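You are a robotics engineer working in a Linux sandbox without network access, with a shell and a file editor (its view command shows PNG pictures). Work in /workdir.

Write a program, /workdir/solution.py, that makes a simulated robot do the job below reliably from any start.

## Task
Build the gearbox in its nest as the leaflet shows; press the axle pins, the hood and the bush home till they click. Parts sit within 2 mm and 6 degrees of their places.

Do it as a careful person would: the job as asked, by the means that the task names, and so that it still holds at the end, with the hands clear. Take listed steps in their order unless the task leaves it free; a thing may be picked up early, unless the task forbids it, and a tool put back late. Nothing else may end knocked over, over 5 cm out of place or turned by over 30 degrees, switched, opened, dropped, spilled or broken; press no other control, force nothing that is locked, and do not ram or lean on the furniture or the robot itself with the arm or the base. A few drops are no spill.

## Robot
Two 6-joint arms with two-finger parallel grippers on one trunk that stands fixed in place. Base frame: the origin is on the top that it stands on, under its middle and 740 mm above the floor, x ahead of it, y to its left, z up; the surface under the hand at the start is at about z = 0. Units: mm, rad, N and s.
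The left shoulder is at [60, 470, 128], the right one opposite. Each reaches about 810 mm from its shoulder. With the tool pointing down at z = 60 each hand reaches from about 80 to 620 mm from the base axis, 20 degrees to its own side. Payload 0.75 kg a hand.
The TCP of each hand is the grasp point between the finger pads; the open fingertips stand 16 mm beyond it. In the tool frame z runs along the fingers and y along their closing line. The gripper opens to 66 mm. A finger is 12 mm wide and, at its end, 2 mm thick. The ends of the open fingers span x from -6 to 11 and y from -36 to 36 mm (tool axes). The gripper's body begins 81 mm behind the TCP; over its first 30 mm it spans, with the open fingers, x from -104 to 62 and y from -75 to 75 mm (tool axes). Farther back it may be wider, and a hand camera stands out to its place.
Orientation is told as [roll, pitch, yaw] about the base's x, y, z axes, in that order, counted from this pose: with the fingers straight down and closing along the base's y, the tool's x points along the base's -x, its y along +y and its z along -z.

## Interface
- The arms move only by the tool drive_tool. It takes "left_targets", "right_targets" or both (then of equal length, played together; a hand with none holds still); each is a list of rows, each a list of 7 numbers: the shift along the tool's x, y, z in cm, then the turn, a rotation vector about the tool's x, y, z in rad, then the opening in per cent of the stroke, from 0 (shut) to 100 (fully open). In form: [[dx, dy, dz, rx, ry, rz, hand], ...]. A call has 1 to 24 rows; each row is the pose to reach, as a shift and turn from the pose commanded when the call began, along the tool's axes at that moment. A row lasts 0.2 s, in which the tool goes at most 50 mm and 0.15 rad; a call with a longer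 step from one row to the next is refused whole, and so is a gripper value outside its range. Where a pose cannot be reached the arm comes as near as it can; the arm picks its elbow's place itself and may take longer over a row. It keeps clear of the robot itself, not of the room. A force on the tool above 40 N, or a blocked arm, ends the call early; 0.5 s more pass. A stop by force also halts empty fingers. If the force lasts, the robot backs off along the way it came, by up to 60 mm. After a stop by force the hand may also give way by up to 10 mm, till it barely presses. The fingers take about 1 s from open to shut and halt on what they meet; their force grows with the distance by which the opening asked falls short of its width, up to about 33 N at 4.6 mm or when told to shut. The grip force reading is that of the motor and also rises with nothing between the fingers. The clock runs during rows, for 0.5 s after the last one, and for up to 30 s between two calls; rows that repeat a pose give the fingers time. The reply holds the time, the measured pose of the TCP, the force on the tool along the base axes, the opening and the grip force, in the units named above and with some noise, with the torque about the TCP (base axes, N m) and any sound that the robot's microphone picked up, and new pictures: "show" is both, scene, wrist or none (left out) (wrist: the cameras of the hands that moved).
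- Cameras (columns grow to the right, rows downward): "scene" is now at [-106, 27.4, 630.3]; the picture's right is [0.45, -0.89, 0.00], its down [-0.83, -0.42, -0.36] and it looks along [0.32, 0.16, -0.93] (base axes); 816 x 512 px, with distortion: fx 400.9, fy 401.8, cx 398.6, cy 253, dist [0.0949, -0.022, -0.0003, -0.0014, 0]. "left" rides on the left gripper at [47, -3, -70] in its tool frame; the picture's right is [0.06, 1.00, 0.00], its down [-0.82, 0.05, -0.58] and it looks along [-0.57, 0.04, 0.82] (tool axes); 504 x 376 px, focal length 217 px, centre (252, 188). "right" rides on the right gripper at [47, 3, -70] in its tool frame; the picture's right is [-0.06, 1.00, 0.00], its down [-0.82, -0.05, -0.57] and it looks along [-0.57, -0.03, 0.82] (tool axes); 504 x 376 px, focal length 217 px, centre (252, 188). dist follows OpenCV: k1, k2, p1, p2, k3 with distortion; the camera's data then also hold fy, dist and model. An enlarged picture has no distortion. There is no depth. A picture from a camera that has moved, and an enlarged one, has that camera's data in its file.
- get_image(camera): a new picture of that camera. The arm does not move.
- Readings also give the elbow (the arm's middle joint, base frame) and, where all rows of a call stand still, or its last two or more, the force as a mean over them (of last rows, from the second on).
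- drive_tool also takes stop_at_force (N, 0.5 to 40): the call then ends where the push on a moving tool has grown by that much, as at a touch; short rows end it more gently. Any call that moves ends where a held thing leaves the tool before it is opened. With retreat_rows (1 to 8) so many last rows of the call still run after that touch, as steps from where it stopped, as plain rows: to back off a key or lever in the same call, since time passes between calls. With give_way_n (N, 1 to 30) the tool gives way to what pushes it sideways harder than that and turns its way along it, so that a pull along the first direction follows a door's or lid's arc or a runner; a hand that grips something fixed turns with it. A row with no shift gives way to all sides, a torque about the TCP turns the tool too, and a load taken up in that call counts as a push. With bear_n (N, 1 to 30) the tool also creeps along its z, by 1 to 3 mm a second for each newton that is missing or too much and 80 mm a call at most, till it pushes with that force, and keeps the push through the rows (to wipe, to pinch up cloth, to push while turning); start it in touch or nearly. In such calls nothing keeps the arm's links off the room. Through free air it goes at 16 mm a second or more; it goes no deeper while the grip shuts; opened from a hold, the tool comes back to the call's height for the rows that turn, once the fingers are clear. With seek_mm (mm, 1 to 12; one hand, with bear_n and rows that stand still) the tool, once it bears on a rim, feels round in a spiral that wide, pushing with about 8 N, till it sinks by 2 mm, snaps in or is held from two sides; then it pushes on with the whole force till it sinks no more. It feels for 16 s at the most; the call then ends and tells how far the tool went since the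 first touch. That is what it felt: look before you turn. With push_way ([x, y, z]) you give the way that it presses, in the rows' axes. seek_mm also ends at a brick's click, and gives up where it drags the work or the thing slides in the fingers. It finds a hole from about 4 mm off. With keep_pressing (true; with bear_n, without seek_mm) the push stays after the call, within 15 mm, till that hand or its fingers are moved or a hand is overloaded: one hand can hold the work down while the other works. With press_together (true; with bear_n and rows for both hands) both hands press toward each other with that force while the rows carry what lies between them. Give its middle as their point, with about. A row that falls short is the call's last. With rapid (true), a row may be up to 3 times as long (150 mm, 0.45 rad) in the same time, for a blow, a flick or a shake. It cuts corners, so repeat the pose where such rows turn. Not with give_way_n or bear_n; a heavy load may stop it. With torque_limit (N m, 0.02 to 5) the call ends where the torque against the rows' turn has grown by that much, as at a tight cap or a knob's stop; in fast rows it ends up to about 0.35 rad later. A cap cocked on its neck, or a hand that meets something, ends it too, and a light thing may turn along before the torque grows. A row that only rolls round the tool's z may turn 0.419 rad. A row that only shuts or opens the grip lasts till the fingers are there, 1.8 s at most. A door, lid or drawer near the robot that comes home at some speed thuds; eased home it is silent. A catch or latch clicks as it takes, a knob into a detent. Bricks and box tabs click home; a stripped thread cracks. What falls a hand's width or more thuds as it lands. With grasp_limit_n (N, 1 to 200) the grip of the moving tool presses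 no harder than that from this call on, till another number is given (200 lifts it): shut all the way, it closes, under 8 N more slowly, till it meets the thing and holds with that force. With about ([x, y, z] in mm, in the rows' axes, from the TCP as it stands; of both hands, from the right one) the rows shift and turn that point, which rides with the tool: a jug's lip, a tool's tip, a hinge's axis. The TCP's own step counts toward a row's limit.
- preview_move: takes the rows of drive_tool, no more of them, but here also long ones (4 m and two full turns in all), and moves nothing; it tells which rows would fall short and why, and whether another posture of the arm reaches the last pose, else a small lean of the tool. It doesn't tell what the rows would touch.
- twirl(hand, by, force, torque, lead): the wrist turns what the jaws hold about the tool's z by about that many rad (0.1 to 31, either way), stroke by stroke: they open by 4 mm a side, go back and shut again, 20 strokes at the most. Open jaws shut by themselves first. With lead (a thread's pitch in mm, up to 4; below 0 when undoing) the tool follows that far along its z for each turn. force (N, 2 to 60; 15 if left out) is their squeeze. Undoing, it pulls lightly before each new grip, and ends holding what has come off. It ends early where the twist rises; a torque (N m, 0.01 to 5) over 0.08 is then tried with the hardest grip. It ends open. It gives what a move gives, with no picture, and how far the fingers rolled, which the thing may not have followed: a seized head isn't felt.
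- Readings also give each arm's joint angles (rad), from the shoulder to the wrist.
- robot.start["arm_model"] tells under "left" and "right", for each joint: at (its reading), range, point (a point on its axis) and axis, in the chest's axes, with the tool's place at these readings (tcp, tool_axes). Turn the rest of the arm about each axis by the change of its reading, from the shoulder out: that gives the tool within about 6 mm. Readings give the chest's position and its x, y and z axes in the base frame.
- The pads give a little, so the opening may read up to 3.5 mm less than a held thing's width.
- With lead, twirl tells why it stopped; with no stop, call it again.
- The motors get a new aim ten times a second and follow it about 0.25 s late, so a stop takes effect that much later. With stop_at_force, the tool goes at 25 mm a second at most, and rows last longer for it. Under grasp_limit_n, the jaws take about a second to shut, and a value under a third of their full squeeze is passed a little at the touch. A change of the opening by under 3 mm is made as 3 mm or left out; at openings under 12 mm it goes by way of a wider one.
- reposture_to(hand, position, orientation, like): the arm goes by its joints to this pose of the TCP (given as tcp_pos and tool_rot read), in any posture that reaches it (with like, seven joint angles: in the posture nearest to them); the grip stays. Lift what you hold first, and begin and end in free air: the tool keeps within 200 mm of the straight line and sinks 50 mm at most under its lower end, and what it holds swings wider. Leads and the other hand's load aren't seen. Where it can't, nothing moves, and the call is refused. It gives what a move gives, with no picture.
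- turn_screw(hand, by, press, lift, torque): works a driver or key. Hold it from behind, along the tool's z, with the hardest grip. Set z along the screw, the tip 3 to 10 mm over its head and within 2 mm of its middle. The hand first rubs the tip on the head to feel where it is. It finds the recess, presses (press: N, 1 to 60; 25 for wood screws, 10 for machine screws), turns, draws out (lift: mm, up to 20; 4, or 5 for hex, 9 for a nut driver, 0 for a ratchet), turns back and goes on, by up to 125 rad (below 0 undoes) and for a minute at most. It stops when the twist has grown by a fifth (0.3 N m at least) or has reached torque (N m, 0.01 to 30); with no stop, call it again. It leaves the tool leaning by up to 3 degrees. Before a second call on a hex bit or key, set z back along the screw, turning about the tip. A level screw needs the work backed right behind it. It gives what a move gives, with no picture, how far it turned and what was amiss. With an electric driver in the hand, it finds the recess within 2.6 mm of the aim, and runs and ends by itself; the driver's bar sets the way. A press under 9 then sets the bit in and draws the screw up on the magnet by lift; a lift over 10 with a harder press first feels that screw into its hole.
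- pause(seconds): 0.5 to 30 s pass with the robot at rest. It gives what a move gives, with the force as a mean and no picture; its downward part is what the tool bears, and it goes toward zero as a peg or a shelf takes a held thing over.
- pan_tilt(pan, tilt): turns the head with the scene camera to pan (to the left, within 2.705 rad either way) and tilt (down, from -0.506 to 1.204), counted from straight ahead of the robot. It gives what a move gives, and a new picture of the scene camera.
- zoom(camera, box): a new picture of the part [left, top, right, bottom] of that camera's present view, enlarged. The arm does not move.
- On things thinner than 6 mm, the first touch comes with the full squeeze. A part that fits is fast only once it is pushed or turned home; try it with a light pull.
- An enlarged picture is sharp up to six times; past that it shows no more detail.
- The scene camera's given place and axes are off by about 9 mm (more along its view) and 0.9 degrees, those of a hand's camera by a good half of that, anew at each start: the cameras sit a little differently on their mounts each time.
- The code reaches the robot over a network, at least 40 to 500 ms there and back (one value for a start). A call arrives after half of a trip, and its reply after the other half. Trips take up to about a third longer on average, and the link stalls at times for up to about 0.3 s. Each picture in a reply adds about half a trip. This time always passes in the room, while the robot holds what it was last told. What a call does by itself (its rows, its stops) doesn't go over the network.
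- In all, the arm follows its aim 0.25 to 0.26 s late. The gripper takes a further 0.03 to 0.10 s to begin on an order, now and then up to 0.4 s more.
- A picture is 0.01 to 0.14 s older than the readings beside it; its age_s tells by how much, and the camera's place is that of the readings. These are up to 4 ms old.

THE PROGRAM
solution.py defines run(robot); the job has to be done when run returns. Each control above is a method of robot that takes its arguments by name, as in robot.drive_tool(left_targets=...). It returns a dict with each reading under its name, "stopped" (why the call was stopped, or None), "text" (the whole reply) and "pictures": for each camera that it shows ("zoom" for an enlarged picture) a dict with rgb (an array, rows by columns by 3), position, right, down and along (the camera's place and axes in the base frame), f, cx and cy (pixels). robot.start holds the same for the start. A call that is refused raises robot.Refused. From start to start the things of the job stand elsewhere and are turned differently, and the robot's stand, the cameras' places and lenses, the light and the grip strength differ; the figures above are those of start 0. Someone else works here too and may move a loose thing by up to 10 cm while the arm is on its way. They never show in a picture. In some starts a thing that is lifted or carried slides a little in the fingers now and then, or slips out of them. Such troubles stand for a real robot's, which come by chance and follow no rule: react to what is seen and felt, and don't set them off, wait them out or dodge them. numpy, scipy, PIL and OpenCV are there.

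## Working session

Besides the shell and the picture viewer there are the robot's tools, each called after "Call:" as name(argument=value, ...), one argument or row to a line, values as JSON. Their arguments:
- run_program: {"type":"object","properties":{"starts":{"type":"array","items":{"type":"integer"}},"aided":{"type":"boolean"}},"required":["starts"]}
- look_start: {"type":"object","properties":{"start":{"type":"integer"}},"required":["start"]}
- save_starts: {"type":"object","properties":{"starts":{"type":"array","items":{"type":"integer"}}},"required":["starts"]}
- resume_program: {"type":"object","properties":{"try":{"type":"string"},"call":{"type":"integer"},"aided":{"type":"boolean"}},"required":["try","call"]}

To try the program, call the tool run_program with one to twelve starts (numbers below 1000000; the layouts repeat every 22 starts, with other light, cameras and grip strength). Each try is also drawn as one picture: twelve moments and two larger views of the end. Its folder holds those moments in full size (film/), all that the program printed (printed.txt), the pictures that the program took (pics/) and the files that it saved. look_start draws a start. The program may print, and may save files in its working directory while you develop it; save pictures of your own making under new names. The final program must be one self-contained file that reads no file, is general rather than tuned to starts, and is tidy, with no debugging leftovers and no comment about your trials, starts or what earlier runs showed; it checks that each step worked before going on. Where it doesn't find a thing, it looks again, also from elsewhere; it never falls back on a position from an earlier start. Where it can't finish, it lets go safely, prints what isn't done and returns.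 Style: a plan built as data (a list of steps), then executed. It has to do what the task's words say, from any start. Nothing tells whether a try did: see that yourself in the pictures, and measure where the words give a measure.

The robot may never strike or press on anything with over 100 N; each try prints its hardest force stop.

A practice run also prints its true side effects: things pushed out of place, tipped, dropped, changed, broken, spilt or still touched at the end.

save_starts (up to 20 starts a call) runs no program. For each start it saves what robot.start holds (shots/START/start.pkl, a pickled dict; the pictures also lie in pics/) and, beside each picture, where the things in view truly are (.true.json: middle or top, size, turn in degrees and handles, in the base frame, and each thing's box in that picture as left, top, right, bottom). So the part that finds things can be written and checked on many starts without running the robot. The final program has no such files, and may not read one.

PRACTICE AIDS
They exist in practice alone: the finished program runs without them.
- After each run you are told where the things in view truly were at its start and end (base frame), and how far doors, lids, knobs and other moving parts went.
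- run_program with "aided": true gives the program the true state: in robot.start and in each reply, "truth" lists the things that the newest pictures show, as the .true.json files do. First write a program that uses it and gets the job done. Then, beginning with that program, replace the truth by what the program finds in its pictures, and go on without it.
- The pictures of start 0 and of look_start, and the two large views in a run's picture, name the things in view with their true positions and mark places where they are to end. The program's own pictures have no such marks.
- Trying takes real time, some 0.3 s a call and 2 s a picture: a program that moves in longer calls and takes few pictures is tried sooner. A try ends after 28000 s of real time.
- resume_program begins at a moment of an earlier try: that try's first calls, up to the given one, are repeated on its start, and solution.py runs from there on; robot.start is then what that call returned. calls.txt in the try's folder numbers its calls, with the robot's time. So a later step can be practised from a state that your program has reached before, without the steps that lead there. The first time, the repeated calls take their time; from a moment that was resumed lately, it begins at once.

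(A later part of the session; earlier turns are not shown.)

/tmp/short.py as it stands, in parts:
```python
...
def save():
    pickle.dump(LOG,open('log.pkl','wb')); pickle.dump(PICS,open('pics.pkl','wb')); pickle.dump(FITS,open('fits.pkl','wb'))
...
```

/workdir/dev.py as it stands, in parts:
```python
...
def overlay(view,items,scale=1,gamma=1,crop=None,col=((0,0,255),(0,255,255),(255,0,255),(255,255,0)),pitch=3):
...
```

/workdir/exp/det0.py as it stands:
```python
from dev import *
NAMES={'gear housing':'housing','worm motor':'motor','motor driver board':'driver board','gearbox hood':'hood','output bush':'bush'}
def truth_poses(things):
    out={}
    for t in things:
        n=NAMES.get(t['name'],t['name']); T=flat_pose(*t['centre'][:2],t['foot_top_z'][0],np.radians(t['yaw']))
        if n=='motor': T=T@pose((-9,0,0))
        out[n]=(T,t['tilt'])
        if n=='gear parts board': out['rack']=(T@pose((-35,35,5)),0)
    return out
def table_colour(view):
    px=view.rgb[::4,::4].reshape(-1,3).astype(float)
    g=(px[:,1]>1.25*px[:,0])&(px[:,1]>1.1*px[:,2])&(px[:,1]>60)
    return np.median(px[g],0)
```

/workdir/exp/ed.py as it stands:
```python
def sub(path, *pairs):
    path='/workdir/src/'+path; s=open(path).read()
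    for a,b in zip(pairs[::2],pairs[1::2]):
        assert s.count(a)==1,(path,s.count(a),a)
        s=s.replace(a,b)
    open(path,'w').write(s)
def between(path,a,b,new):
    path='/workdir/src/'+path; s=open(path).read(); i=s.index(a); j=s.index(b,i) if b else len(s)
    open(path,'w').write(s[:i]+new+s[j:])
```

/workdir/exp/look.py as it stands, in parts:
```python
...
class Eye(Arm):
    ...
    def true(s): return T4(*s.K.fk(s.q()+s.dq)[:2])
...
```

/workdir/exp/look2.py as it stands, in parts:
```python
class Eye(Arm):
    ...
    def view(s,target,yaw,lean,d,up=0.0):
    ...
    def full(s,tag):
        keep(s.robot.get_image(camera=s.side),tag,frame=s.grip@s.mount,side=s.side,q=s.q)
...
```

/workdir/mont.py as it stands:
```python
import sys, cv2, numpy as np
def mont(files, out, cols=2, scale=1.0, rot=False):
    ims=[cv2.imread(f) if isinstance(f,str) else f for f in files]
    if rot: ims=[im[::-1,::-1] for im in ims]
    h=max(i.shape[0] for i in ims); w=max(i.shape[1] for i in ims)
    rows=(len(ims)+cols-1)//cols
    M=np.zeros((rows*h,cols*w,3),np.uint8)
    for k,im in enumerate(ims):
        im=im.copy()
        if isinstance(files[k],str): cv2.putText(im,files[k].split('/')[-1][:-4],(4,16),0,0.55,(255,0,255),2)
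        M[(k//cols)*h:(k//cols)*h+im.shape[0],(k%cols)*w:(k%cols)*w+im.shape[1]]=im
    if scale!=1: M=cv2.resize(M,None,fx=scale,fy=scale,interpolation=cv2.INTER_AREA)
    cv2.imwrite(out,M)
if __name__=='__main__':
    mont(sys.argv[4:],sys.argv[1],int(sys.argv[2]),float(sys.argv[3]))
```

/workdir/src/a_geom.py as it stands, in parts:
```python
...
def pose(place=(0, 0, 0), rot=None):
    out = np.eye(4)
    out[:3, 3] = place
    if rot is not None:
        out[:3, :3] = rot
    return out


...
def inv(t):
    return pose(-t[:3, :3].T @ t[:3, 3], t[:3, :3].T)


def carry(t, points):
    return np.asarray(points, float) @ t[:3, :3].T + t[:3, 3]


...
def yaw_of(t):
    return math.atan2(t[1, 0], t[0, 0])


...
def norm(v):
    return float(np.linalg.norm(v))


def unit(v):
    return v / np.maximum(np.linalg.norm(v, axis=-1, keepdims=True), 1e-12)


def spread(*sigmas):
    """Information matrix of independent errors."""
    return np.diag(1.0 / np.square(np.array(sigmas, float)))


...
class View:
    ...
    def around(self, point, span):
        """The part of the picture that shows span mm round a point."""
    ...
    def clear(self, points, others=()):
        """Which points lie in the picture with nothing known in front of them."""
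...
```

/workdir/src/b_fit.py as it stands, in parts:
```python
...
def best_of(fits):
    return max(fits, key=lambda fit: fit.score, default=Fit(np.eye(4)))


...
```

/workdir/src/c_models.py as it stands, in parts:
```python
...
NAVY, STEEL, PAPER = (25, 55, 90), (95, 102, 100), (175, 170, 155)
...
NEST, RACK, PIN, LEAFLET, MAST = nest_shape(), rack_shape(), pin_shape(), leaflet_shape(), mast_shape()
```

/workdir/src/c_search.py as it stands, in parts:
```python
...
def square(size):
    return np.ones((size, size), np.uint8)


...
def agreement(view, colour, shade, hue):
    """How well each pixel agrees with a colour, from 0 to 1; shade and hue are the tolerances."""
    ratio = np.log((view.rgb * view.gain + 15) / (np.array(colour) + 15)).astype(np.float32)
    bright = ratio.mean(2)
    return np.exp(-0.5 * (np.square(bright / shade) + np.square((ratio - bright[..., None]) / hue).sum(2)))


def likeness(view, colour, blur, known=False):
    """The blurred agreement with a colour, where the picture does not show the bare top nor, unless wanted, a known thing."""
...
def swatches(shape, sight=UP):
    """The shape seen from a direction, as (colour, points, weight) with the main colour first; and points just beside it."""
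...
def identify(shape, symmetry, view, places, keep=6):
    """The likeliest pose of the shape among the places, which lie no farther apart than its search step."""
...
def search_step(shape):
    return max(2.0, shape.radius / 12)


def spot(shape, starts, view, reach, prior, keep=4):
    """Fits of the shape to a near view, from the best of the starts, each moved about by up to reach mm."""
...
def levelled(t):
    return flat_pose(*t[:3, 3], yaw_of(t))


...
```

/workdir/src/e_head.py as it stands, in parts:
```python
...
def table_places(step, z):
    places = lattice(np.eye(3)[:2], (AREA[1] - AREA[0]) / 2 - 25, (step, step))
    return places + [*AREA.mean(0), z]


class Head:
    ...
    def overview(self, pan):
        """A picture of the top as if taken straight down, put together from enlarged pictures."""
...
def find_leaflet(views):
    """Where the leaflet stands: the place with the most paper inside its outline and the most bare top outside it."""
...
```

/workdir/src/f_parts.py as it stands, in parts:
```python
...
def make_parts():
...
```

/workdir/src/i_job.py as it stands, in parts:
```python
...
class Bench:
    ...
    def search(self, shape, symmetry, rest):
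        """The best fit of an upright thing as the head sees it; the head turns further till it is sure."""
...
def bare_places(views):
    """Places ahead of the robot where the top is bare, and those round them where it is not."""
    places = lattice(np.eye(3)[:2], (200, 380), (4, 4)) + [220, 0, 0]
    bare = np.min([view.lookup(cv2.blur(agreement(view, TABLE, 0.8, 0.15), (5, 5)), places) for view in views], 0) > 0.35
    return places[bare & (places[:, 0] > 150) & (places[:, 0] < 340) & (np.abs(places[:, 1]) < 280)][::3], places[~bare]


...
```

Call:
run_program(
  starts=[135,136,137,140,142,143,144,146,147,148,149,151],
)

```text
start 135: the program ran to its end; ended at 813 s after 672 calls; force stops 0; side effects: none; picture: runs/045_start135/film.png
truly, at the start (base frame, mm): gear housing middle [64.0, -153.0, 20.0], turned -16.0 degrees; white gear middle [179.0, 237.0, 18.0], turned 89.0 degrees; yellow gear middle [180.0, 297.0, 18.0], turned 89.0 degrees; red gear middle [179.0, 177.0, 18.0], turned 89.0 degrees; output gear middle [235.0, 41.0, 10.0], turned -130.0 degrees; worm motor middle [265.0, -186.0, 8.0], turned -15.0 degrees; motor driver board middle [179.0, -360.0, 7.0], turned 15.0 degrees; gearbox hood middle [-48.0, 186.0, 10.0], turned 37.0 degrees; output bush middle [306.0, -284.0, 6.0], turned -47.0 degrees; housing parts board middle [100.0, -220.0, 6.0], turned 85.0 degrees; gear parts board middle [134.0, 237.0, 9.0], turned 89.0 degrees
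truly, at the end (base frame, mm): gear housing middle [130.0, 20.0, 23.0], turned 90.0 degrees; output gear middle [130.0, 63.0, 38.0], turned -131.0 degrees; gearbox hood middle [130.0, 20.0, 28.0], turned 90.0 degrees; output bush middle [131.0, 63.0, 42.0], turned -3.0 degrees; gear parts board middle [135.0, 235.0, 9.0], turned 90.0 degrees; housing parts board middle [100.0, -220.0, 6.0], turned 85.0 degrees
Trying to put the output gear on its shaft: the output gear slipped out of the fingers.
The gearbox is built.

start 136: the program ran to its end; ended at 1007 s after 731 calls; force stops 0; side effects: none; picture: runs/045_start136/film.png
truly, at the start (base frame, mm): gear housing middle [31.0, -176.0, 20.0], turned 164.0 degrees; white gear middle [167.0, 213.0, 18.0], turned 82.0 degrees; yellow gear middle [175.0, 272.0, 18.0], turned 82.0 degrees; red gear middle [158.0, 154.0, 18.0], turned 82.0 degrees; output gear middle [256.0, 102.0, 10.0], turned -34.0 degrees; worm motor middle [223.0, 34.0, 8.0], turned -54.0 degrees; motor driver board middle [309.0, -34.0, 7.0], turned -85.0 degrees; gearbox hood middle [-116.0, 233.0, 10.0], turned 89.0 degrees; output bush middle [278.0, -271.0, 6.0], turned -48.0 degrees; housing parts board middle [122.0, -181.0, 6.0], turned 93.0 degrees; gear parts board middle [122.0, 219.0, 9.0], turned 82.0 degrees
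truly, at the end (base frame, mm): gear housing middle [130.0, 20.0, 23.0], turned 90.0 degrees; output gear middle [130.0, 63.0, 38.0], turned -46.0 degrees; gearbox hood middle [130.0, 20.0, 28.0], turned 90.0 degrees; output bush middle [131.0, 63.0, 42.0], turned -22.0 degrees; gear parts board middle [121.0, 218.0, 9.0], turned 83.0 degrees; housing parts board middle [122.0, -181.0, 6.0], turned 93.0 degrees
Trying to lay the motor into its pocket: the motor is not where it was.
Trying to put the yellow gear on its pin: the fingers missed the yellow gear.
The gearbox is built.

start 137: the program ran to its end; ended at 849 s after 727 calls; force stops 0; side effects: none; picture: runs/045_start137/film.png
truly, at the start (base frame, mm): gear housing middle [31.0, -227.0, 20.0], turned -130.0 degrees; white gear middle [291.0, 184.0, 18.0], turned 90.0 degrees; yellow gear middle [291.0, 244.0, 18.0], turned 90.0 degrees; red gear middle [292.0, 124.0, 18.0], turned 90.0 degrees; output gear middle [141.0, 14.0, 20.0], turned -152.0 degrees; worm motor middle [247.0, -248.0, 8.0], turned -10.0 degrees; motor driver board middle [28.0, -329.0, 12.0], turned -69.0 degrees; axle pin middle [211.0, 148.0, 17.0], turned 90.0 degrees; axle pin middle [211.0, 183.0, 17.0], turned 90.0 degrees; gearbox hood middle [15.0, 219.0, 10.0], turned 126.0 degrees; output bush middle [273.0, -108.0, 6.0], turned -35.0 degrees; gear parts board middle [246.0, 183.0, 9.0], turned 90.0 degrees; housing parts board middle [68.0, -268.0, 6.0], turned 89.0 degrees
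truly, at the end (base frame, mm): gear housing middle [130.0, -30.0, 23.0], turned 90.0 degrees; output gear middle [131.0, 13.0, 38.0], turned -165.0 degrees; gearbox hood middle [130.0, -30.0, 28.0], turned 90.0 degrees; output bush middle [131.0, 13.0, 42.0], turned -23.0 degrees; gear parts board middle [246.0, 184.0, 9.0], turned 90.0 degrees; housing parts board middle [68.0, -268.0, 6.0], turned 89.0 degrees
The gearbox is built.

start 140: the program ran to its end; ended at 859 s after 716 calls; force stops 1, the hardest at 40 N; side effects: none; picture: runs/045_start140/film.png
truly, at the start (base frame, mm): gear housing middle [150.0, -329.0, 17.0], turned 159.0 degrees; white gear middle [272.0, 236.0, 18.0], turned 69.0 degrees; yellow gear middle [293.0, 292.0, 18.0], turned 69.0 degrees; red gear middle [251.0, 180.0, 18.0], turned 69.0 degrees; output gear middle [2.0, 258.0, 10.0], turned -2.0 degrees; worm motor middle [263.0, -216.0, 8.0], turned 17.0 degrees; motor driver board middle [158.0, 107.0, 16.0], turned -54.0 degrees; gearbox hood middle [-115.0, 214.0, 10.0], turned -119.0 degrees; output bush middle [316.0, -33.0, 6.0], turned -161.0 degrees; gear parts board middle [230.0, 252.0, 9.0], turned 69.0 degrees; housing parts board middle [85.0, -190.0, 6.0], turned 82.0 degrees
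truly, at the end (base frame, mm): gear housing middle [130.0, 20.0, 23.0], turned 90.0 degrees; output gear middle [130.0, 63.0, 38.0], turned 23.0 degrees; gearbox hood middle [130.0, 20.0, 28.0], turned 90.0 degrees; output bush middle [131.0, 63.0, 42.0], turned -143.0 degrees; gear parts board middle [230.0, 250.0, 9.0], turned 70.0 degrees; housing parts board middle [85.0, -190.0, 6.0], turned 82.0 degrees
The gearbox is built.

start 142: the program ran to its end; ended at 1701 s after 820 calls; force stops 0; side effects: none; picture: runs/045_start142/film.png
truly, at the start (base frame, mm): gear housing middle [321.0, -117.0, 15.0], turned -52.0 degrees; white gear middle [192.0, 281.0, 18.0], turned 116.0 degrees; yellow gear middle [166.0, 335.0, 18.0], turned 116.0 degrees; red gear middle [219.0, 228.0, 18.0], turned 116.0 degrees; output gear middle [130.0, 136.0, 13.0], turned -13.0 degrees; worm motor middle [148.0, -231.0, 13.0], turned 125.0 degrees; motor driver board middle [129.0, 50.0, 15.0], turned -57.0 degrees; gearbox hood middle [-109.0, 253.0, 10.0], turned 66.0 degrees; output bush middle [-22.0, -152.0, 6.0], turned -55.0 degrees; gear parts board middle [152.0, 262.0, 9.0], turned 116.0 degrees; housing parts board middle [113.0, -211.0, 6.0], turned 89.0 degrees
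truly, at the end (base frame, mm): gear housing middle [130.0, 20.0, 23.0], turned 90.0 degrees; white gear middle [193.0, 281.0, 18.0], turned 116.0 degrees; red gear middle [219.0, 227.0, 18.0], turned 116.0 degrees; output gear middle [131.0, 136.0, 13.0], turned -13.0 degrees; worm motor middle [148.0, -231.0, 13.0], turned 125.0 degrees; motor driver board middle [228.0, 21.0, 7.0], turned 0.0 degrees; axle pin middle [132.0, 23.0, 23.0], turned 119.0 degrees; axle pin middle [122.0, 41.0, 23.0], turned 105.0 degrees; output bush middle [-22.0, -152.0, 6.0], turned -55.0 degrees; gear parts board middle [152.0, 261.0, 9.0], turned 116.0 degrees; housing parts board middle [113.0, -211.0, 6.0], turned 89.0 degrees
Trying to lay the motor into its pocket: the motor is not where it was.
Trying to lay the motor into its pocket: the fingers missed the motor.
Trying to lay the motor into its pocket: the motor has moved.
Trying to lay the motor into its pocket: the fingers missed the motor.
Trying to lay the motor into its pocket: the fingers missed the motor.
Trying to lay the motor into its pocket: the fingers missed the motor.
Trying to lay the motor into its pocket: no hand can take the motor as it lies.
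Not done: lay the motor into its pocket; set the driver board on its studs; put the white gear on its pin; put the yellow gear on its pin; put the red gear on its pin; put the output gear on its shaft; press the hood home; press the bush home

start 143: the program ran to its end; ended at 945 s after 685 calls; force stops 0; side effects: none; picture: runs/045_start143/film.png
truly, at the start (base frame, mm): gear housing middle [66.0, -155.0, 20.0], turned 177.0 degrees; white gear middle [227.0, 272.0, 18.0], turned 68.0 degrees; yellow gear middle [249.0, 327.0, 18.0], turned 68.0 degrees; red gear middle [205.0, 216.0, 18.0], turned 68.0 degrees; output gear middle [253.0, 121.0, 10.0], turned 6.0 degrees; worm motor middle [234.0, -17.0, 8.0], turned 49.0 degrees; motor driver board middle [21.0, -283.0, 10.0], turned -148.0 degrees; gearbox hood middle [-17.0, 235.0, 10.0], turned -4.0 degrees; output bush middle [204.0, -385.0, 6.0], turned -171.0 degrees; gear parts board middle [185.0, 289.0, 9.0], turned 68.0 degrees; housing parts board middle [87.0, -188.0, 6.0], turned 81.0 degrees
truly, at the end (base frame, mm): gear housing middle [130.0, 20.0, 23.0], turned 90.0 degrees; output gear middle [131.0, 64.0, 38.0], turned -10.0 degrees; gearbox hood middle [130.0, 20.0, 28.0], turned 90.0 degrees; output bush middle [132.0, 63.0, 42.0], turned 113.0 degrees; gear parts board middle [187.0, 287.0, 9.0], turned 69.0 degrees; housing parts board middle [87.0, -188.0, 6.0], turned 81.0 degrees
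Trying to set the housing into the nest: the housing slipped out of the fingers.
The gearbox is built.

start 144: the program ran to its end; ended at 816 s after 698 calls; force stops 0; side effects: none; picture: runs/045_start144/film.png
truly, at the start (base frame, mm): gear housing middle [290.0, -105.0, 19.0], turned 80.0 degrees; white gear middle [251.0, 292.0, 18.0], turned 99.0 degrees; yellow gear middle [241.0, 351.0, 18.0], turned 99.0 degrees; red gear middle [261.0, 233.0, 18.0], turned 99.0 degrees; output gear middle [85.0, 92.0, 19.0], turned 21.0 degrees; worm motor middle [338.0, -293.0, 14.0], turned -164.0 degrees; motor driver board middle [118.0, -15.0, 15.0], turned -26.0 degrees; gearbox hood middle [-52.0, 221.0, 10.0], turned 164.0 degrees; output bush middle [227.0, 116.0, 6.0], turned 90.0 degrees; housing parts board middle [228.0, -223.0, 6.0], turned 103.0 degrees; gear parts board middle [207.0, 285.0, 9.0], turned 99.0 degrees
truly, at the end (base frame, mm): gear housing middle [130.0, 20.0, 23.0], turned 90.0 degrees; output gear middle [131.0, 62.0, 38.0], turned -66.0 degrees; gearbox hood middle [130.0, 20.0, 28.0], turned 90.0 degrees; output bush middle [131.0, 63.0, 42.0], turned 81.0 degrees; gear parts board middle [208.0, 283.0, 9.0], turned 100.0 degrees; housing parts board middle [227.0, -223.0, 6.0], turned 103.0 degrees
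The gearbox is built.

start 146: the program ran to its end; ended at 816 s after 709 calls; force stops 0; side effects: none; picture: runs/045_start146/film.png
truly, at the start (base frame, mm): gear housing middle [28.0, -250.0, 20.0], turned -99.0 degrees; white gear middle [99.0, 221.0, 18.0], turned 72.0 degrees; yellow gear middle [117.0, 278.0, 18.0], turned 72.0 degrees; red gear middle [81.0, 164.0, 18.0], turned 72.0 degrees; output gear middle [222.0, 205.0, 10.0], turned -56.0 degrees; worm motor middle [-36.0, -122.0, 8.0], turned 121.0 degrees; motor driver board middle [263.0, -362.0, 7.0], turned -52.0 degrees; gearbox hood middle [229.0, -69.0, 10.0], turned -177.0 degrees; output bush middle [189.0, -180.0, 6.0], turned -109.0 degrees; housing parts board middle [65.0, -265.0, 6.0], turned 90.0 degrees
truly, at the end (base frame, mm): gear housing middle [80.0, -30.0, 23.0], turned 90.0 degrees; white gear middle [71.0, -44.0, 20.0], turned 69.0 degrees; yellow gear middle [82.0, -27.0, 24.0], turned 140.0 degrees; red gear middle [72.0, -9.0, 29.0], turned 134.0 degrees; output gear middle [81.0, 14.0, 38.0], turned -14.0 degrees; worm motor middle [89.0, -64.0, 19.0], turned 90.0 degrees; motor driver board middle [65.0, -73.0, 23.0], turned -90.0 degrees; axle pin middle [72.0, -45.0, 23.0], turned 94.0 degrees; axle pin middle [82.0, -27.0, 23.0], turned 119.0 degrees; axle pin middle [72.0, -9.0, 23.0], turned 150.0 degrees; gearbox hood middle [80.0, -30.0, 28.0], turned 90.0 degrees; output bush middle [81.0, 14.0, 42.0], turned -134.0 degrees; housing parts board middle [65.0, -265.0, 6.0], turned 90.0 degrees; gear parts board middle [57.0, 234.0, 9.0], turned 73.0 degrees
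The gearbox is built.

start 147: the program ran to its end; ended at 793 s after 636 calls; force stops 0; side effects: none; picture: runs/045_start147/film.png
truly, at the start (base frame, mm): gear housing middle [10.0, -187.0, 19.0], turned 70.0 degrees; white gear middle [283.0, 233.0, 18.0], turned 73.0 degrees; yellow gear middle [301.0, 290.0, 18.0], turned 73.0 degrees; red gear middle [265.0, 176.0, 18.0], turned 73.0 degrees; output gear middle [74.0, 126.0, 10.0], turned -152.0 degrees; worm motor middle [316.0, -139.0, 8.0], turned -60.0 degrees; motor driver board middle [284.0, -301.0, 7.0], turned -53.0 degrees; gearbox hood middle [-35.0, 200.0, 10.0], turned -66.0 degrees; output bush middle [263.0, -214.0, 6.0], turned 123.0 degrees; gear parts board middle [240.0, 246.0, 9.0], turned 73.0 degrees; housing parts board middle [107.0, -195.0, 6.0], turned 87.0 degrees
truly, at the end (base frame, mm): gear housing middle [130.0, 20.0, 23.0], turned 90.0 degrees; output gear middle [131.0, 63.0, 38.0], turned -155.0 degrees; gearbox hood middle [130.0, 20.0, 28.0], turned 90.0 degrees; output bush middle [131.0, 63.0, 42.0], turned 143.0 degrees; gear parts board middle [241.0, 247.0, 9.0], turned 73.0 degrees; housing parts board middle [107.0, -195.0, 6.0], turned 87.0 degrees
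The gearbox is built.

start 148: the program ran to its end; ended at 810 s after 672 calls; force stops 0; side effects: none; picture: runs/045_start148/film.png
truly, at the start (base frame, mm): gear housing middle [275.0, -90.0, 15.0], turned 86.0 degrees; white gear middle [157.0, 222.0, 18.0], turned 86.0 degrees; yellow gear middle [161.0, 282.0, 18.0], turned 86.0 degrees; red gear middle [152.0, 163.0, 18.0], turned 86.0 degrees; output gear middle [-46.0, 242.0, 10.0], turned 140.0 degrees; worm motor middle [300.0, -241.0, 8.0], turned -50.0 degrees; motor driver board middle [126.0, 26.0, 15.0], turned -16.0 degrees; gearbox hood middle [290.0, 105.0, 10.0], turned 136.0 degrees; output bush middle [60.0, -112.0, 11.0], turned -65.0 degrees; gear parts board middle [112.0, 226.0, 9.0], turned 86.0 degrees
truly, at the end (base frame, mm): gear housing middle [130.0, 20.0, 23.0], turned 90.0 degrees; output gear middle [130.0, 62.0, 38.0], turned -180.0 degrees; gearbox hood middle [130.0, 20.0, 28.0], turned 90.0 degrees; output bush middle [131.0, 63.0, 42.0], turned -82.0 degrees; gear parts board middle [112.0, 226.0, 9.0], turned 86.0 degrees; housing parts board middle [82.0, -190.0, 6.0], turned 80.0 degrees
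The gearbox is built.

start 149: the program ran to its end; ended at 978 s after 635 calls; force stops 0; side effects: none; picture: runs/045_start149/film.png
truly, at the start (base frame, mm): gear housing middle [352.0, -164.0, 15.0], turned -15.0 degrees; white gear middle [171.0, 262.0, 18.0], turned 82.0 degrees; yellow gear middle [179.0, 322.0, 18.0], turned 82.0 degrees; red gear middle [163.0, 203.0, 18.0], turned 82.0 degrees; output gear middle [45.0, 293.0, 13.0], turned -123.0 degrees; worm motor middle [190.0, -288.0, 12.0], turned 77.0 degrees; motor driver board middle [295.0, -47.0, 7.0], turned 158.0 degrees; gearbox hood middle [-128.0, 216.0, 10.0], turned -161.0 degrees; output bush middle [279.0, 91.0, 6.0], turned -68.0 degrees; gear parts board middle [126.0, 268.0, 9.0], turned 82.0 degrees; housing parts board middle [102.0, -221.0, 6.0], turned 118.0 degrees
truly, at the end (base frame, mm): gear housing middle [130.0, 20.0, 23.0], turned 90.0 degrees; output gear middle [131.0, 62.0, 38.0], turned -142.0 degrees; gearbox hood middle [130.0, 20.0, 28.0], turned 90.0 degrees; output bush middle [131.0, 63.0, 42.0], turned -98.0 degrees; gear parts board middle [128.0, 268.0, 9.0], turned 83.0 degrees; housing parts board middle [102.0, -221.0, 6.0], turned 118.0 degrees
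The gearbox is built.

start 151: the program did not end by itself; ended at 16 s after 19 calls; force stops 0; side effects: none; picture: runs/045_start151/film.png
truly, at the start (base frame, mm): gear housing middle [34.0, -148.0, 20.0], turned 9.0 degrees; white gear middle [236.0, 299.0, 18.0], turned 104.0 degrees; yellow gear middle [221.0, 357.0, 18.0], turned 104.0 degrees; red gear middle [251.0, 241.0, 18.0], turned 104.0 degrees; output gear middle [90.0, 127.0, 14.0], turned -17.0 degrees; worm motor middle [311.0, -336.0, 8.0], turned -1.0 degrees; motor driver board middle [93.0, -297.0, 12.0], turned 166.0 degrees; gearbox hood middle [-66.0, 225.0, 10.0], turned 55.0 degrees; output bush middle [192.0, 147.0, 6.0], turned -154.0 degrees; gear parts board middle [192.0, 288.0, 9.0], turned 104.0 degrees; housing parts board middle [70.0, -215.0, 6.0], turned 79.0 degrees
truly, at the end (base frame, mm): gear housing middle [34.0, -148.0, 20.0], turned 9.0 degrees; white gear middle [236.0, 299.0, 18.0], turned 104.0 degrees; yellow gear middle [221.0, 357.0, 18.0], turned 104.0 degrees; red gear middle [251.0, 241.0, 18.0], turned 104.0 degrees; output gear middle [90.0, 127.0, 14.0], turned -17.0 degrees; worm motor middle [311.0, -336.0, 8.0], turned -1.0 degrees; motor driver board middle [93.0, -297.0, 12.0], turned 166.0 degrees; axle pin middle [159.0, 279.0, 17.0], turned 104.0 degrees; gearbox hood middle [-66.0, 225.0, 10.0], turned 55.0 degrees; output bush middle [192.0, 147.0, 6.0], turned -154.0 degrees; gear parts board middle [192.0, 288.0, 9.0], turned 104.0 degrees; housing parts board middle [70.0, -215.0, 6.0], turned 79.0 degrees
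```

```bash
cd /workdir; ls -la runs/045_start151 runs/045_start151/pics | head -50; cat runs/045_start151/printed.txt; cut -c1-200 runs/045_start151/calls.txt
```

```text
runs/045_start151:
total 1380
drwxr-xr-x   4 agent agent    4096 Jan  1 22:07 .
drwxr-xr-x 151 agent agent    4096 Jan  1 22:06 ..
-rw-r--r--   1 agent agent     289 Jan  1  1970 calls.txt
drwxr-xr-x   2 agent agent    4096 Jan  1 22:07 film
-rw-r--r--   1 agent agent 1269228 Jan  1  1970 film.png
drwxr-xr-x   2 agent agent    4096 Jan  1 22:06 pics
-rw-r--r--   1 agent agent       0 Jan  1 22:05 printed.txt
-rw-r--r--   1 agent agent  120278 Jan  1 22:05 solution.py

runs/045_start151/pics:
total 11780
drwxr-xr-x 2 agent agent   4096 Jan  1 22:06 .
drwxr-xr-x 4 agent agent   4096 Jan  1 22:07 ..
-rw-r--r-- 1 agent agent    195 Jan  1  1970 000_left.json
-rw-r--r-- 1 agent agent 219053 Jan  1  1970 000_left.png
-rw-r--r-- 1 agent agent    196 Jan  1  1970 000_right.json
-rw-r--r-- 1 agent agent 218671 Jan  1  1970 000_right.png
-rw-r--r-- 1 agent agent    272 Jan  1  1970 000_scene.json
-rw-r--r-- 1 agent agent 658355 Jan  1  1970 000_scene.png
-rw-r--r-- 1 agent agent    271 Jan  1  1970 004_scene.json
-rw-r--r-- 1 agent agent 675880 Jan  1  1970 004_scene.png
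-rw-r--r-- 1 agent agent    193 Jan  1  1970 005_zoom.json
-rw-r--r-- 1 agent agent 595384 Jan  1  1970 005_zoom.png
-rw-r--r-- 1 agent agent    195 Jan  1  1970 006_zoom.json
-rw-r--r-- 1 agent agent 579280 Jan  1  1970 006_zoom.png
-rw-r--r-- 1 agent agent    194 Jan  1  1970 007_zoom.json
-rw-r--r-- 1 agent agent 635796 Jan  1  1970 007_zoom.png
-rw-r--r-- 1 agent agent    195 Jan  1  1970 008_zoom.json
-rw-r--r-- 1 agent agent 592064 Jan  1  1970 008_zoom.png
-rw-r--r-- 1 agent agent    196 Jan  1  1970 009_zoom.json
-rw-r--r-- 1 agent agent 652628 Jan  1  1970 009_zoom.png
-rw-r--r-- 1 agent agent    195 Jan  1  1970 010_zoom.json
-rw-r--r-- 1 agent agent 710927 Jan  1  1970 010_zoom.png
-rw-r--r-- 1 agent agent    196 Jan  1  1970 011_zoom.json
-rw-r--r-- 1 agent agent 633935 Jan  1  1970 011_zoom.png
-rw-r--r-- 1 agent agent    275 Jan  1  1970 012_scene.json
-rw-r--r-- 1 agent agent 679277 Jan  1  1970 012_scene.png
-rw-r--r-- 1 agent agent    198 Jan  1  1970 013_zoom.json
-rw-r--r-- 1 agent agent 574075 Jan  1  1970 013_zoom.png
-rw-r--r-- 1 agent agent    196 Jan  1  1970 014_zoom.json
-rw-r--r-- 1 agent agent 598641 Jan  1  1970 014_zoom.png
-rw-r--r-- 1 agent agent    198 Jan  1  1970 015_zoom.json
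-rw-r--r-- 1 agent agent 609733 Jan  1  1970 015_zoom.png
-rw-r--r-- 1 agent agent    197 Jan  1  1970 016_zoom.json
-rw-r--r-- 1 agent agent 662302 Jan  1  1970 016_zoom.png
-rw-r--r-- 1 agent agent    198 Jan  1  1970 017_zoom.json
-rw-r--r-- 1 agent agent 656564 Jan  1  1970 017_zoom.png
-rw-r--r-- 1 agent agent    199 Jan  1  1970 018_zoom.json
1 3.5 s drive_tool
2 6.7 s drive_tool
3 8.3 s pan_tilt
4 8.7 s zoom
5 9.0 s zoom
6 9.4 s zoom
7 9.7 s zoom
8 10.1 s zoom
9 10.5 s zoom
10 10.8 s zoom
11 13.0 s pan_tilt
12 13.3 s zoom
13 13.7 s zoom
14 14.1 s zoom
15 14.5 s zoom
16 14.8 s zoom
17 15.2 s zoom
18 15.6 s zoom
19 16.1 s zoom
```

```bash
cd /workdir; ls runs/045_start142 | head; ls runs/045_start142/pics | wc -l; ls runs/045_start142/pics | tail -5; sed -n '1,3p;$p' runs/045_start142/calls.txt | cut -c1-200
```

```text
calls.txt
film
film.png
pics
printed.txt
solution.py
992
865_zoom.png
866_zoom.json
866_zoom.png
867_zoom.json
867_zoom.png
1 3.5 s drive_tool
2 6.6 s drive_tool
3 8.0 s pan_tilt
820 1701.3 s drive_tool
```

View /workdir/runs/045_start142/film.png

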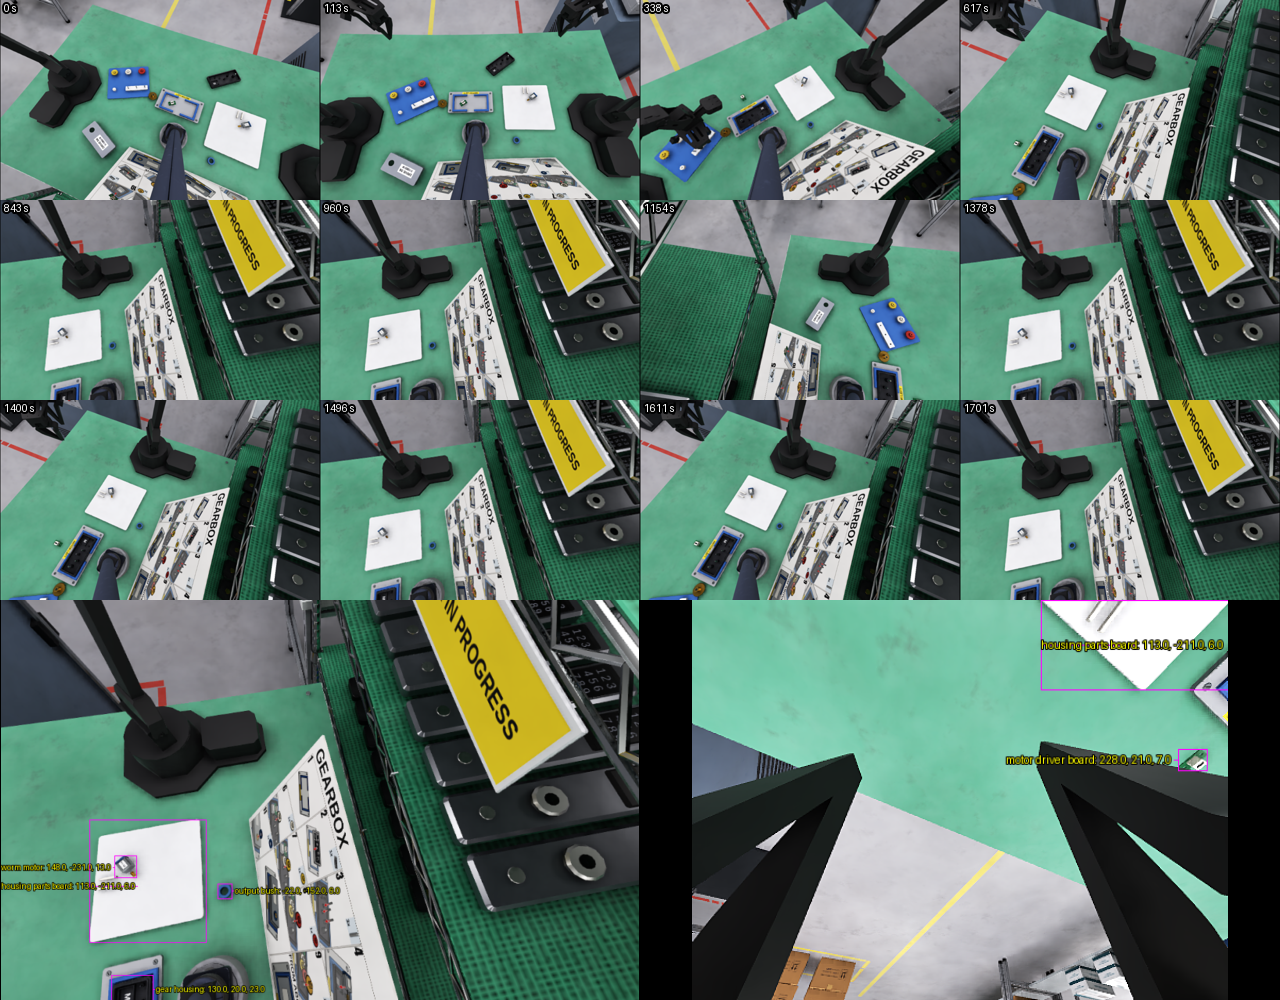

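```bash
cd /workdir; cat > exp/replay.py <<'E'
from dev import *
def saved(d,n):
    f=glob.glob('%s/pics/%03d_*.png'%(d,n))[0]; m=json.load(open(f[:-4]+'.json')); return dict(m,rgb=cv2.imread(f)[:,:,::-1])
class Fake:
    def __init__(s,d,n): s.d,s.n=d,n-1
    def pan_tilt(s,**k): s.n+=1; return dict(pictures=dict(scene=saved(s.d,s.n)))
    def zoom(s,**k): s.n+=1; return dict(pictures=dict(zoom=saved(s.d,s.n)))
def overviews(d,n,pans=(0.55,-0.55)):
    h=Head(Fake(d,n)); return [h.overview(p) for p in pans]
E
cat > /tmp/s.py <<'E'
from replay import *
import resource,tracemalloc
rss=lambda:resource.getrusage(0).ru_maxrss//1024
print('start',rss())
vs=overviews('runs/045_start151',4); print('views',rss())
t=time.time()
for v in vs:
    f=identify(NEST,1,v,table_places(search_step(NEST),0)); print(f.score,f.pose[:3,3],rss(),time.time()-t)
seen=[best_of(spot(NEST, [levelled(f.pose)], view, 20, spread(20, 20, 10, 0.02, 0.02, 0.1))) for view in vs]; print(rss())
find_leaflet(vs); print('leaflet',rss())
bare_places(vs); print('bare',rss())
for n,p in make_parts().items():
    if not p.pin:
        f=identify(p.shape,p.symmetry,vs[0],table_places(search_step(p.shape),p.rest)); print(n,round(f.score,2),rss())
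E
./r /tmp/s.py; cat > /tmp/s2.py <<'E'
from replay import *
vs=overviews('runs/045_start142',4); p=make_parts()['motor']; ims=[]
for v in vs:
    print(v.gain)
    pl=table_places(search_step(p.shape),p.rest)
    print([(np.round(r.pose[:2,3]),round(r.score,2)) for r in search(p.shape,1,v,pl,2.0,6)])
    f=identify(p.shape,1,v,pl); print(f.score,f.edges,carry(f.pose,p.shape.middle),np.degrees(yaw_of(f.pose)))
    n=v.around(np.array([148,-231,13.]),100); ims.append(overlay(n,[(p.shape,f.pose)],3))
mont(ims,'v/a.png',2)
print(swatches(p.shape)[0][0][0],[(c,round(w,2)) for c,_,w in swatches(p.shape)[0]])
E
./r /tmp/s2.py
```

```text
start 94
views 117
0.5557802692323756 [136.73  21.87  10.69] 247 3.2034425735473633
0.5650634297592658 [135.04  15.77   9.38] 250 6.078649997711182
273
leaflet 356
bare 369
housing 0.59 369
motor 0.47 369
driver board 0.61 369
output gear 0.31 369
hood 0.81 369
bush 0.57 369
white gear 0.57 415
yellow gear 0.42 415
red gear 0.38 415
[0.86 0.88 0.85]
[(array([130., 102.]), 0.5), (array([110., 102.]), 0.48), (array([151., 102.]), 0.41), (array([159.,  12.]), 0.36), (array([169., -37.]), 0.35), (array([143., 174.]), 0.34)]
0.2215337973672042 0.36840976094371564 [109.48 106.46  12.81] 87.51926567765962
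[0.86 0.87 0.85]
[(array([132., 115.]), 0.47), (array([112., 115.]), 0.44), (array([155.,  27.]), 0.37), (array([143., 187.]), 0.34), (array([165., -23.]), 0.34), (array([ 153., -234.]), 0.32)]
0.22103758706544133 0.3293488795732839 [107.53 120.24  12.62] 83.03067538850894
[ 95. 102. 100.] [(array([ 95., 102., 100.]), np.float64(0.41)), (array([215., 213., 206.]), np.float64(0.26)), (array([25., 55., 90.]), np.float64(0.19)), (array([80., 60., 18.]), np.float64(0.15))]
```

View /workdir/v/a.png

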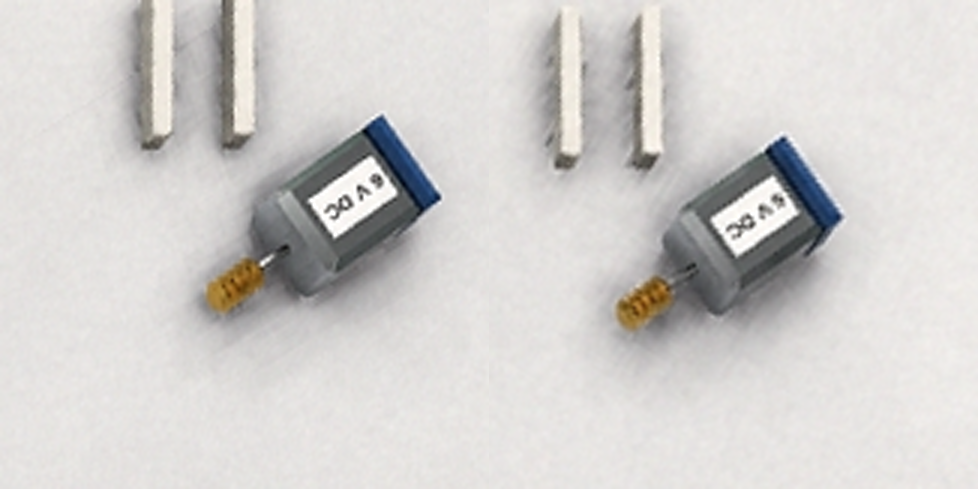

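```bash
cd /workdir; cat > /tmp/s2.py <<'E'
from replay import *
vs=overviews('runs/045_start142',4); p=make_parts()['motor']; sh=p.shape
for v in vs:
    pl=table_places(search_step(sh),p.rest)
    rs=search(sh,1,v,pl,2.0,30); print([(k,np.round(r.pose[:2,3]),round(r.score,2),round(np.degrees(yaw_of(r.pose)))) for k,r in enumerate(rs) if norm(r.pose[:2,3]-[148,-231])<25])
    near=pl[np.linalg.norm(pl[:,:2]-[148,-231],axis=1)<30]
    f=identify(sh,1,v,near); print(f.score,f.edges,f.count,f.pose[:3,3],np.degrees(yaw_of(f.pose)))
    groups,beside=swatches(sh,unit(carry(inv(f.pose), v.frame[:3, 3]) - sh.middle))
    for c,pts,w in groups+[(groups[0][0],beside,0)]:
        cells,_=v.cells(carry(f.pose,pts)); print('  ',c,round(w,2),np.median(v.rgb[cells]*v.gain,0),likeness(v,c,0.5)[cells].mean())
E
./r /tmp/s2.py; ls exp shots | head -80 | tr '\n' ' '
```

```text
[(6, array([ 157., -250.]), 0.34, 120)]
0.35265786631064394 0.6236146275182362 170 [ 153.43 -247.73   13.59] 125.08913237339009
   [ 95. 102. 100.] 0.42 [87.74 92.99 90.39] 0.8854696
   [215. 213. 206.] 0.24 [214.62 217.13 208.06] 0.8865281
   [25. 55. 90.] 0.2 [30.11 58.78 85.27] 0.6217152
   [80. 60. 18.] 0.15 [127.31  94.75  37.52] 0.73376447
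   [ 95. 102. 100.] 0 [174.62 177.65 170.97] 0.6563182
[(5, array([ 153., -234.]), 0.32, 120)]
0.3531882901572382 0.6352954641025823 167 [ 148.34 -231.51   14.97] 124.48839572913896
   [ 95. 102. 100.] 0.43 [83.44 85.8  84.62] 0.90851206
   [215. 213. 206.] 0.22 [213.33 211.47 203.92] 0.9371633
   [25. 55. 90.] 0.2 [34.41 59.8  95.62] 0.43743756
   [80. 60. 18.] 0.15 [109.25  77.13  29.62] 0.5650391
   [ 95. 102. 100.] 0 [176.77 175.93 171.77] 0.6378299
exp: armerr.py asm.py base.py boss.py cal3.py calls.py collect.py det0.py det1.py devlog.py drop.py e1.py e10.py e11.py e12.py e13.py e2.py e3.py e4.py e5.py e6.py e7.py e8.py e9.py ed.py fallen.py fing.py fing2.py fing3.py flip.py gearlog headp.py housing.pkl housing.py housing2.pkl housing3.pkl housing3.py kin.py lag1.py lag2.py lag3.py lint.py look.py look2.py nest.pkl nest.py parts.py pindrop.py pinlog.py pins.py plan0.py plot.py q.py replay.py show.py show2.py t.py trace.py trace2.py trace3.py trace4.py upend.py wedge.py why.py  shots: 0 1 10 103 11 12 13 14 15 16 17 18 19 
```

```bash
cd /workdir; ls shots/10/pics shots/10 | tr '\n' ' '; python3 -c "
import json,glob
f=glob.glob('shots/10/pics/*scene*.true.json')[0]; d=json.load(open(f)); print(str(d)[:700])"; cat exp/det1.py | head -30
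```

```text
shots/10: pics start.pkl  shots/10/pics: 000_left.json 000_left.png 000_left.true.json 000_right.json 000_right.png 000_right.true.json 000_scene.json 000_scene.png 000_scene.true.json {'time_s': 0.0, 'things': [{'name': 'gear housing', 'centre': [321.0, -117.0, 15.0], 'size': [132.0, 58.0, 29.0], 'yaw': -52.0, 'tilt': 0, 'foot_top_z': [0.0, 29.0], 'box': [491, 153, 576, 209]}, {'name': 'white gear', 'centre': [192.0, 281.0, 18.0], 'size': [26.0, 26.0, 10.0], 'yaw': 116.0, 'tilt': 0, 'foot_top_z': [13.0, 23.0], 'box': [276, 183, 294, 200]}, {'name': 'yellow gear', 'centre': [166.0, 335.0, 18.0], 'size': [28.0, 28.0, 10.0], 'yaw': 116.0, 'tilt': 0, 'foot_top_z': [13.0, 23.0], 'box': [238, 189, 258, 206]}, {'name': 'red gear', 'centre': [219.0, 228.0, 18.0], 'size': [30.0, 30.0, 10.0], 'yaw': 116.0, 'tilt': 0, 'foot_top_z': [13.0, 23.0], 'box': [312, 176, 331, 194]}, {'name'
from det0 import *
parts=make_parts(); SH={n:(p.shape,p.symmetry) for n,p in parts.items() if not n.startswith('pin')}; SH['rack']=(rack_shape(),2)
def cases(starts=range(44,55)):
    for s in starts:
        d=glob.glob(f'runs/*_start{s}')[0]
        P=pickle.load(open(d+'/pics.pkl','rb')); TP=truth_poses(json.load(open(d+'/truth.json')).values())
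        for p in P:
            if p['q'] is not None and isinstance(p['q'],tuple) and p['q'][0]=='top':
                v=View(dict(p['meta'],rgb=cv2.imread(d+'/'+p['file'])[:,:,::-1])); v.gain=p['q'][2]
                yield f"{s}{'+' if p['q'][1]>0 else '-'}",v,TP
if __name__=='__main__':
  res={}; t0=time.time()
  for tag,v,TP in cases():
    for n,(sh,sym) in SH.items():
        if n not in TP: continue
        T=TP[n][0]
        if not v.inside(v.project(carry(T,sh.middle))[0],15): continue
        step=max(2.,sh.radius/12)
        z=13 if n in('white gear','red gear','yellow gear') else 3
        places=lattice(np.eye(3)[:2],(330,420),(step,step))+[80,0,z]
        places=places[((places[:,0]>-55)|(places[:,1]>140))&(places[:,0]<380)]
        f=search(sh,sym,v,places,step,6)
        r=[k for k,x in enumerate(f) if norm(gap(x.pose,T)[:2])<(38 if sh.radius>30 else 30)]
        rank=r[0] if r else 9
        others=[x.score for k,x in enumerate(f) if k not in r]
        res.setdefault(n,[]).append((tag,rank,f[rank].score if r else 0,max(others,default=0),np.degrees(wrap((yaw_of(f[rank].pose)-yaw_of(T))*sym)/sym) if r and sym in(1,2) else 0))
  print(time.time()-t0)
  for n,r in res.items():
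    a=np.array([x[1:] for x in r]); print(n,len(r),'true',np.percentile(a[:,1],[0,10,50]),'false',np.percentile(a[:,2],[50,90,100]),[(x[0],x[1]) for x in r if x[1]],'yaw',[(x[0],round(x[4])) for x in r if abs(x[4])>20])
```

```bash
cd /workdir; cat > /tmp/p.py <<'E'
from ed import *
sub('c_search.py','''    ratio = np.log((view.rgb * view.gain + 15) / (np.array(colour) + 15)).astype(np.float32)
    bright = ratio.mean(2)
    return np.exp(-0.5 * (np.square(bright / shade) + np.square((ratio - bright[..., None]) / hue).sum(2)))
''','''    ratio = cv2.LUT(view.rgb, np.log((np.arange(256)[:, None, None] * view.gain + 15) / (np.array(colour) + 15)).astype(np.float32))
    bright = cv2.transform(ratio, np.full((1, 3), 1 / 3))
    tint = cv2.transform(np.square(ratio, out=ratio), np.ones((1, 3))) - 3 * np.square(bright)
    return np.exp(-0.5 * (np.square(bright / shade) + tint / hue ** 2))
''')
E
cat > /tmp/s.py <<'E'
from replay import *
v=overviews('runs/045_start142',4)[0]; t=time.time(); a=agreement(v,STEEL,0.55,0.2); print(time.time()-t,a.dtype); np.save('/tmp/a%s.npy'%sys.argv[1],a)
E
./r /tmp/s.py 0; ./r /tmp/p.py; ./r /tmp/s.py 1; python3 -c "
import numpy as np; print(np.abs(np.load('/tmp/a0.npy')-np.load('/tmp/a1.npy')).max())"
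cat > exp/ranks.py <<'E'
from replay import *
NAMES={'housing':'gear housing','motor':'worm motor','driver board':'motor driver board','hood':'gearbox hood','bush':'output bush'}
def truth(s):
    out={}
    for f in glob.glob('shots/%d/pics/*.true.json'%(s%22)):
        for t in json.load(open(f))['things']: out[t['name']]=t
    return out
def cases(pat):
    for d in sorted(sum([glob.glob('runs/%s_*'%p) for p in pat],[])):
        s=int(d.split('start')[1])
        if os.path.exists(d+'/pics.pkl'):
            P=pickle.load(open(d+'/pics.pkl','rb')); vs=[pic(d,n) for n in [n for n,p in enumerate(P) if p.get('pan') is not None][:2]]
        else: vs=overviews(d,int(os.path.basename(sorted(glob.glob(d+'/pics/*scene.png'))[1])[:3]))
        yield s,vs,truth(s)
if __name__=='__main__':
  parts=make_parts(); res=[]
  for s,vs,T in cases(sys.argv[2:]):
    for n,p in parts.items():
        t=T.get(NAMES.get(n,n))
        if t is None: continue
        row=[]
        for v in vs:
            sh=p.shape; pl=table_places(search_step(sh),p.rest)
            rs=search(sh,p.symmetry,v,pl,search_step(sh),20)
            k=[k for k,r in enumerate(rs) if norm(carry(r.pose,sh.middle)[:2]-t['centre'][:2])<(38 if p.long else 28)]
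            if k:
                f=identify(sh,p.symmetry,v,pl[np.linalg.norm(pl-rs[k[0]].pose[:3,3],axis=1)<5],1)
                row.append((k[0],rs[k[0]].score,f.score))
            else: row.append((99,0,0))
        res.append((s,n,row))
    for v in vs: v.memo.clear()
    pickle.dump(res,open('/tmp/ranks%s.pkl'%sys.argv[1],'wb'))
E
(./r exp/ranks.py a 036 045 > /tmp/ra.txt 2>&1 &); timeout 560 ./r exp/ranks.py b 039 040; cat /tmp/ra.txt; python3 -c "
import pickle
for k in 'ab': print(len(pickle.load(open('/tmp/ranks%s.pkl'%k,'rb'))))"
```

```text
0.19420123100280762 float32
0.015209436416625977 float32
2.3841858e-06
Traceback (most recent call last):
  File "/workdir/exp/ranks.py", line 17, in <module>
    for s,vs,T in cases(sys.argv[2:]):
                  ~~~~~^^^^^^^^^^^^^^
  File "/workdir/exp/ranks.py", line 13, in cases
    else: vs=overviews(d,int(os.path.basename(sorted(glob.glob(d+'/pics/*scene.png'))[1])[:3]))
             ~~~~~~~~~^^^^^^^^^^^^^^^^^^^^^^^^^^^^^^^^^^^^^^^^^^^^^^^^^^^^^^^^^^^^^^^^^^^^^^^^^
  File "/workdir/exp/replay.py", line 9, in overviews
    h=Head(Fake(d,n)); return [h.overview(p) for p in pans]
                               ~~~~~~~~~~^^^
  File "/workdir/src/e_head.py", line 27, in overview
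    whole = View(self.robot.pan_tilt(pan=pan, tilt=HEAD_TILT)["pictures"]["scene"])
                 ~~~~~~~~~~~~~~~~~~~^^^^^^^^^^^^^^^^^^^^^^^^^
  File "/workdir/exp/replay.py", line 6, in pan_tilt
    def pan_tilt(s,**k): s.n+=1; return dict(pictures=dict(scene=saved(s.d,s.n)))
                                                                 ~~~~~^^^^^^^^^
  File "/workdir/exp/replay.py", line 3, in saved
    f=glob.glob('%s/pics/%03d_*.png'%(d,n))[0]; m=json.load(open(f[:-4]+'.json')); return dict(m,rgb=cv2.imread(f)[:,:,::-1])
      ~~~~~~~~~~~~~~~~~~~~~~~~~~~~~~~~~~~~~^^^
IndexError: list index out of range
162
180
```

```bash
cd /workdir; cat > /tmp/s.py <<'E'
import pickle,numpy as np,collections
R=sum([pickle.load(open('/tmp/ranks%s.pkl'%k,'rb')) for k in 'ab'],[])
by=collections.defaultdict(list)
for s,n,row in R: by[n].append((s,row))
for n,L in by.items():
    best=[max([r[2] for r in row if r[0]<6],default=0) for s,row in L]
    print(n,len(L),'best score pct',np.round(np.percentile(best,[0,10,50]),2),[(s,[(r[0],round(float(r[2]),2)) for r in row]) for (s,row),b in zip(L,best) if b<0.38 or min(r[0] for r in row)>2])
E
python3 /tmp/s.py
```

```text
housing 38 best score pct [0.52 0.55 0.61] [(147, [(3, 0.56), (3, 0.57)]), (125, [(3, 0.58), (3, 0.56)])]
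motor 38 best score pct [0.   0.37 0.47] [(110, [(3, 0.36), (9, 0.25)]), (142, [(6, 0.35), (6, 0.35)]), (144, [(0, 0.37), (0, 0.37)]), (120, [(6, 0.35), (7, 0.35)]), (132, [(2, 0.34), (11, 0.37)]), (133, [(3, 0.47), (3, 0.45)])]
driver board 38 best score pct [0.47 0.51 0.6 ] []
output gear 38 best score pct [0.27 0.33 0.46] [(122, [(0, 0.29), (0, 0.31)]), (144, [(0, 0.3), (0, 0.27)]), (121, [(0, 0.33), (0, 0.34)]), (123, [(0, 0.27), (0, 0.25)]), (127, [(0, 0.37), (0, 0.33)]), (130, [(0, 0.37), (0, 0.28)]), (131, [(2, 0.11), (0, 0.37)]), (145, [(0, 0.31), (0, 0.27)])]
hood 38 best score pct [0.64 0.74 0.78] []
bush 38 best score pct [0.47 0.54 0.57] []
white gear 38 best score pct [0.54 0.57 0.61] []
yellow gear 38 best score pct [0.42 0.43 0.49] []
red gear 38 best score pct [0.39 0.41 0.44] []
```

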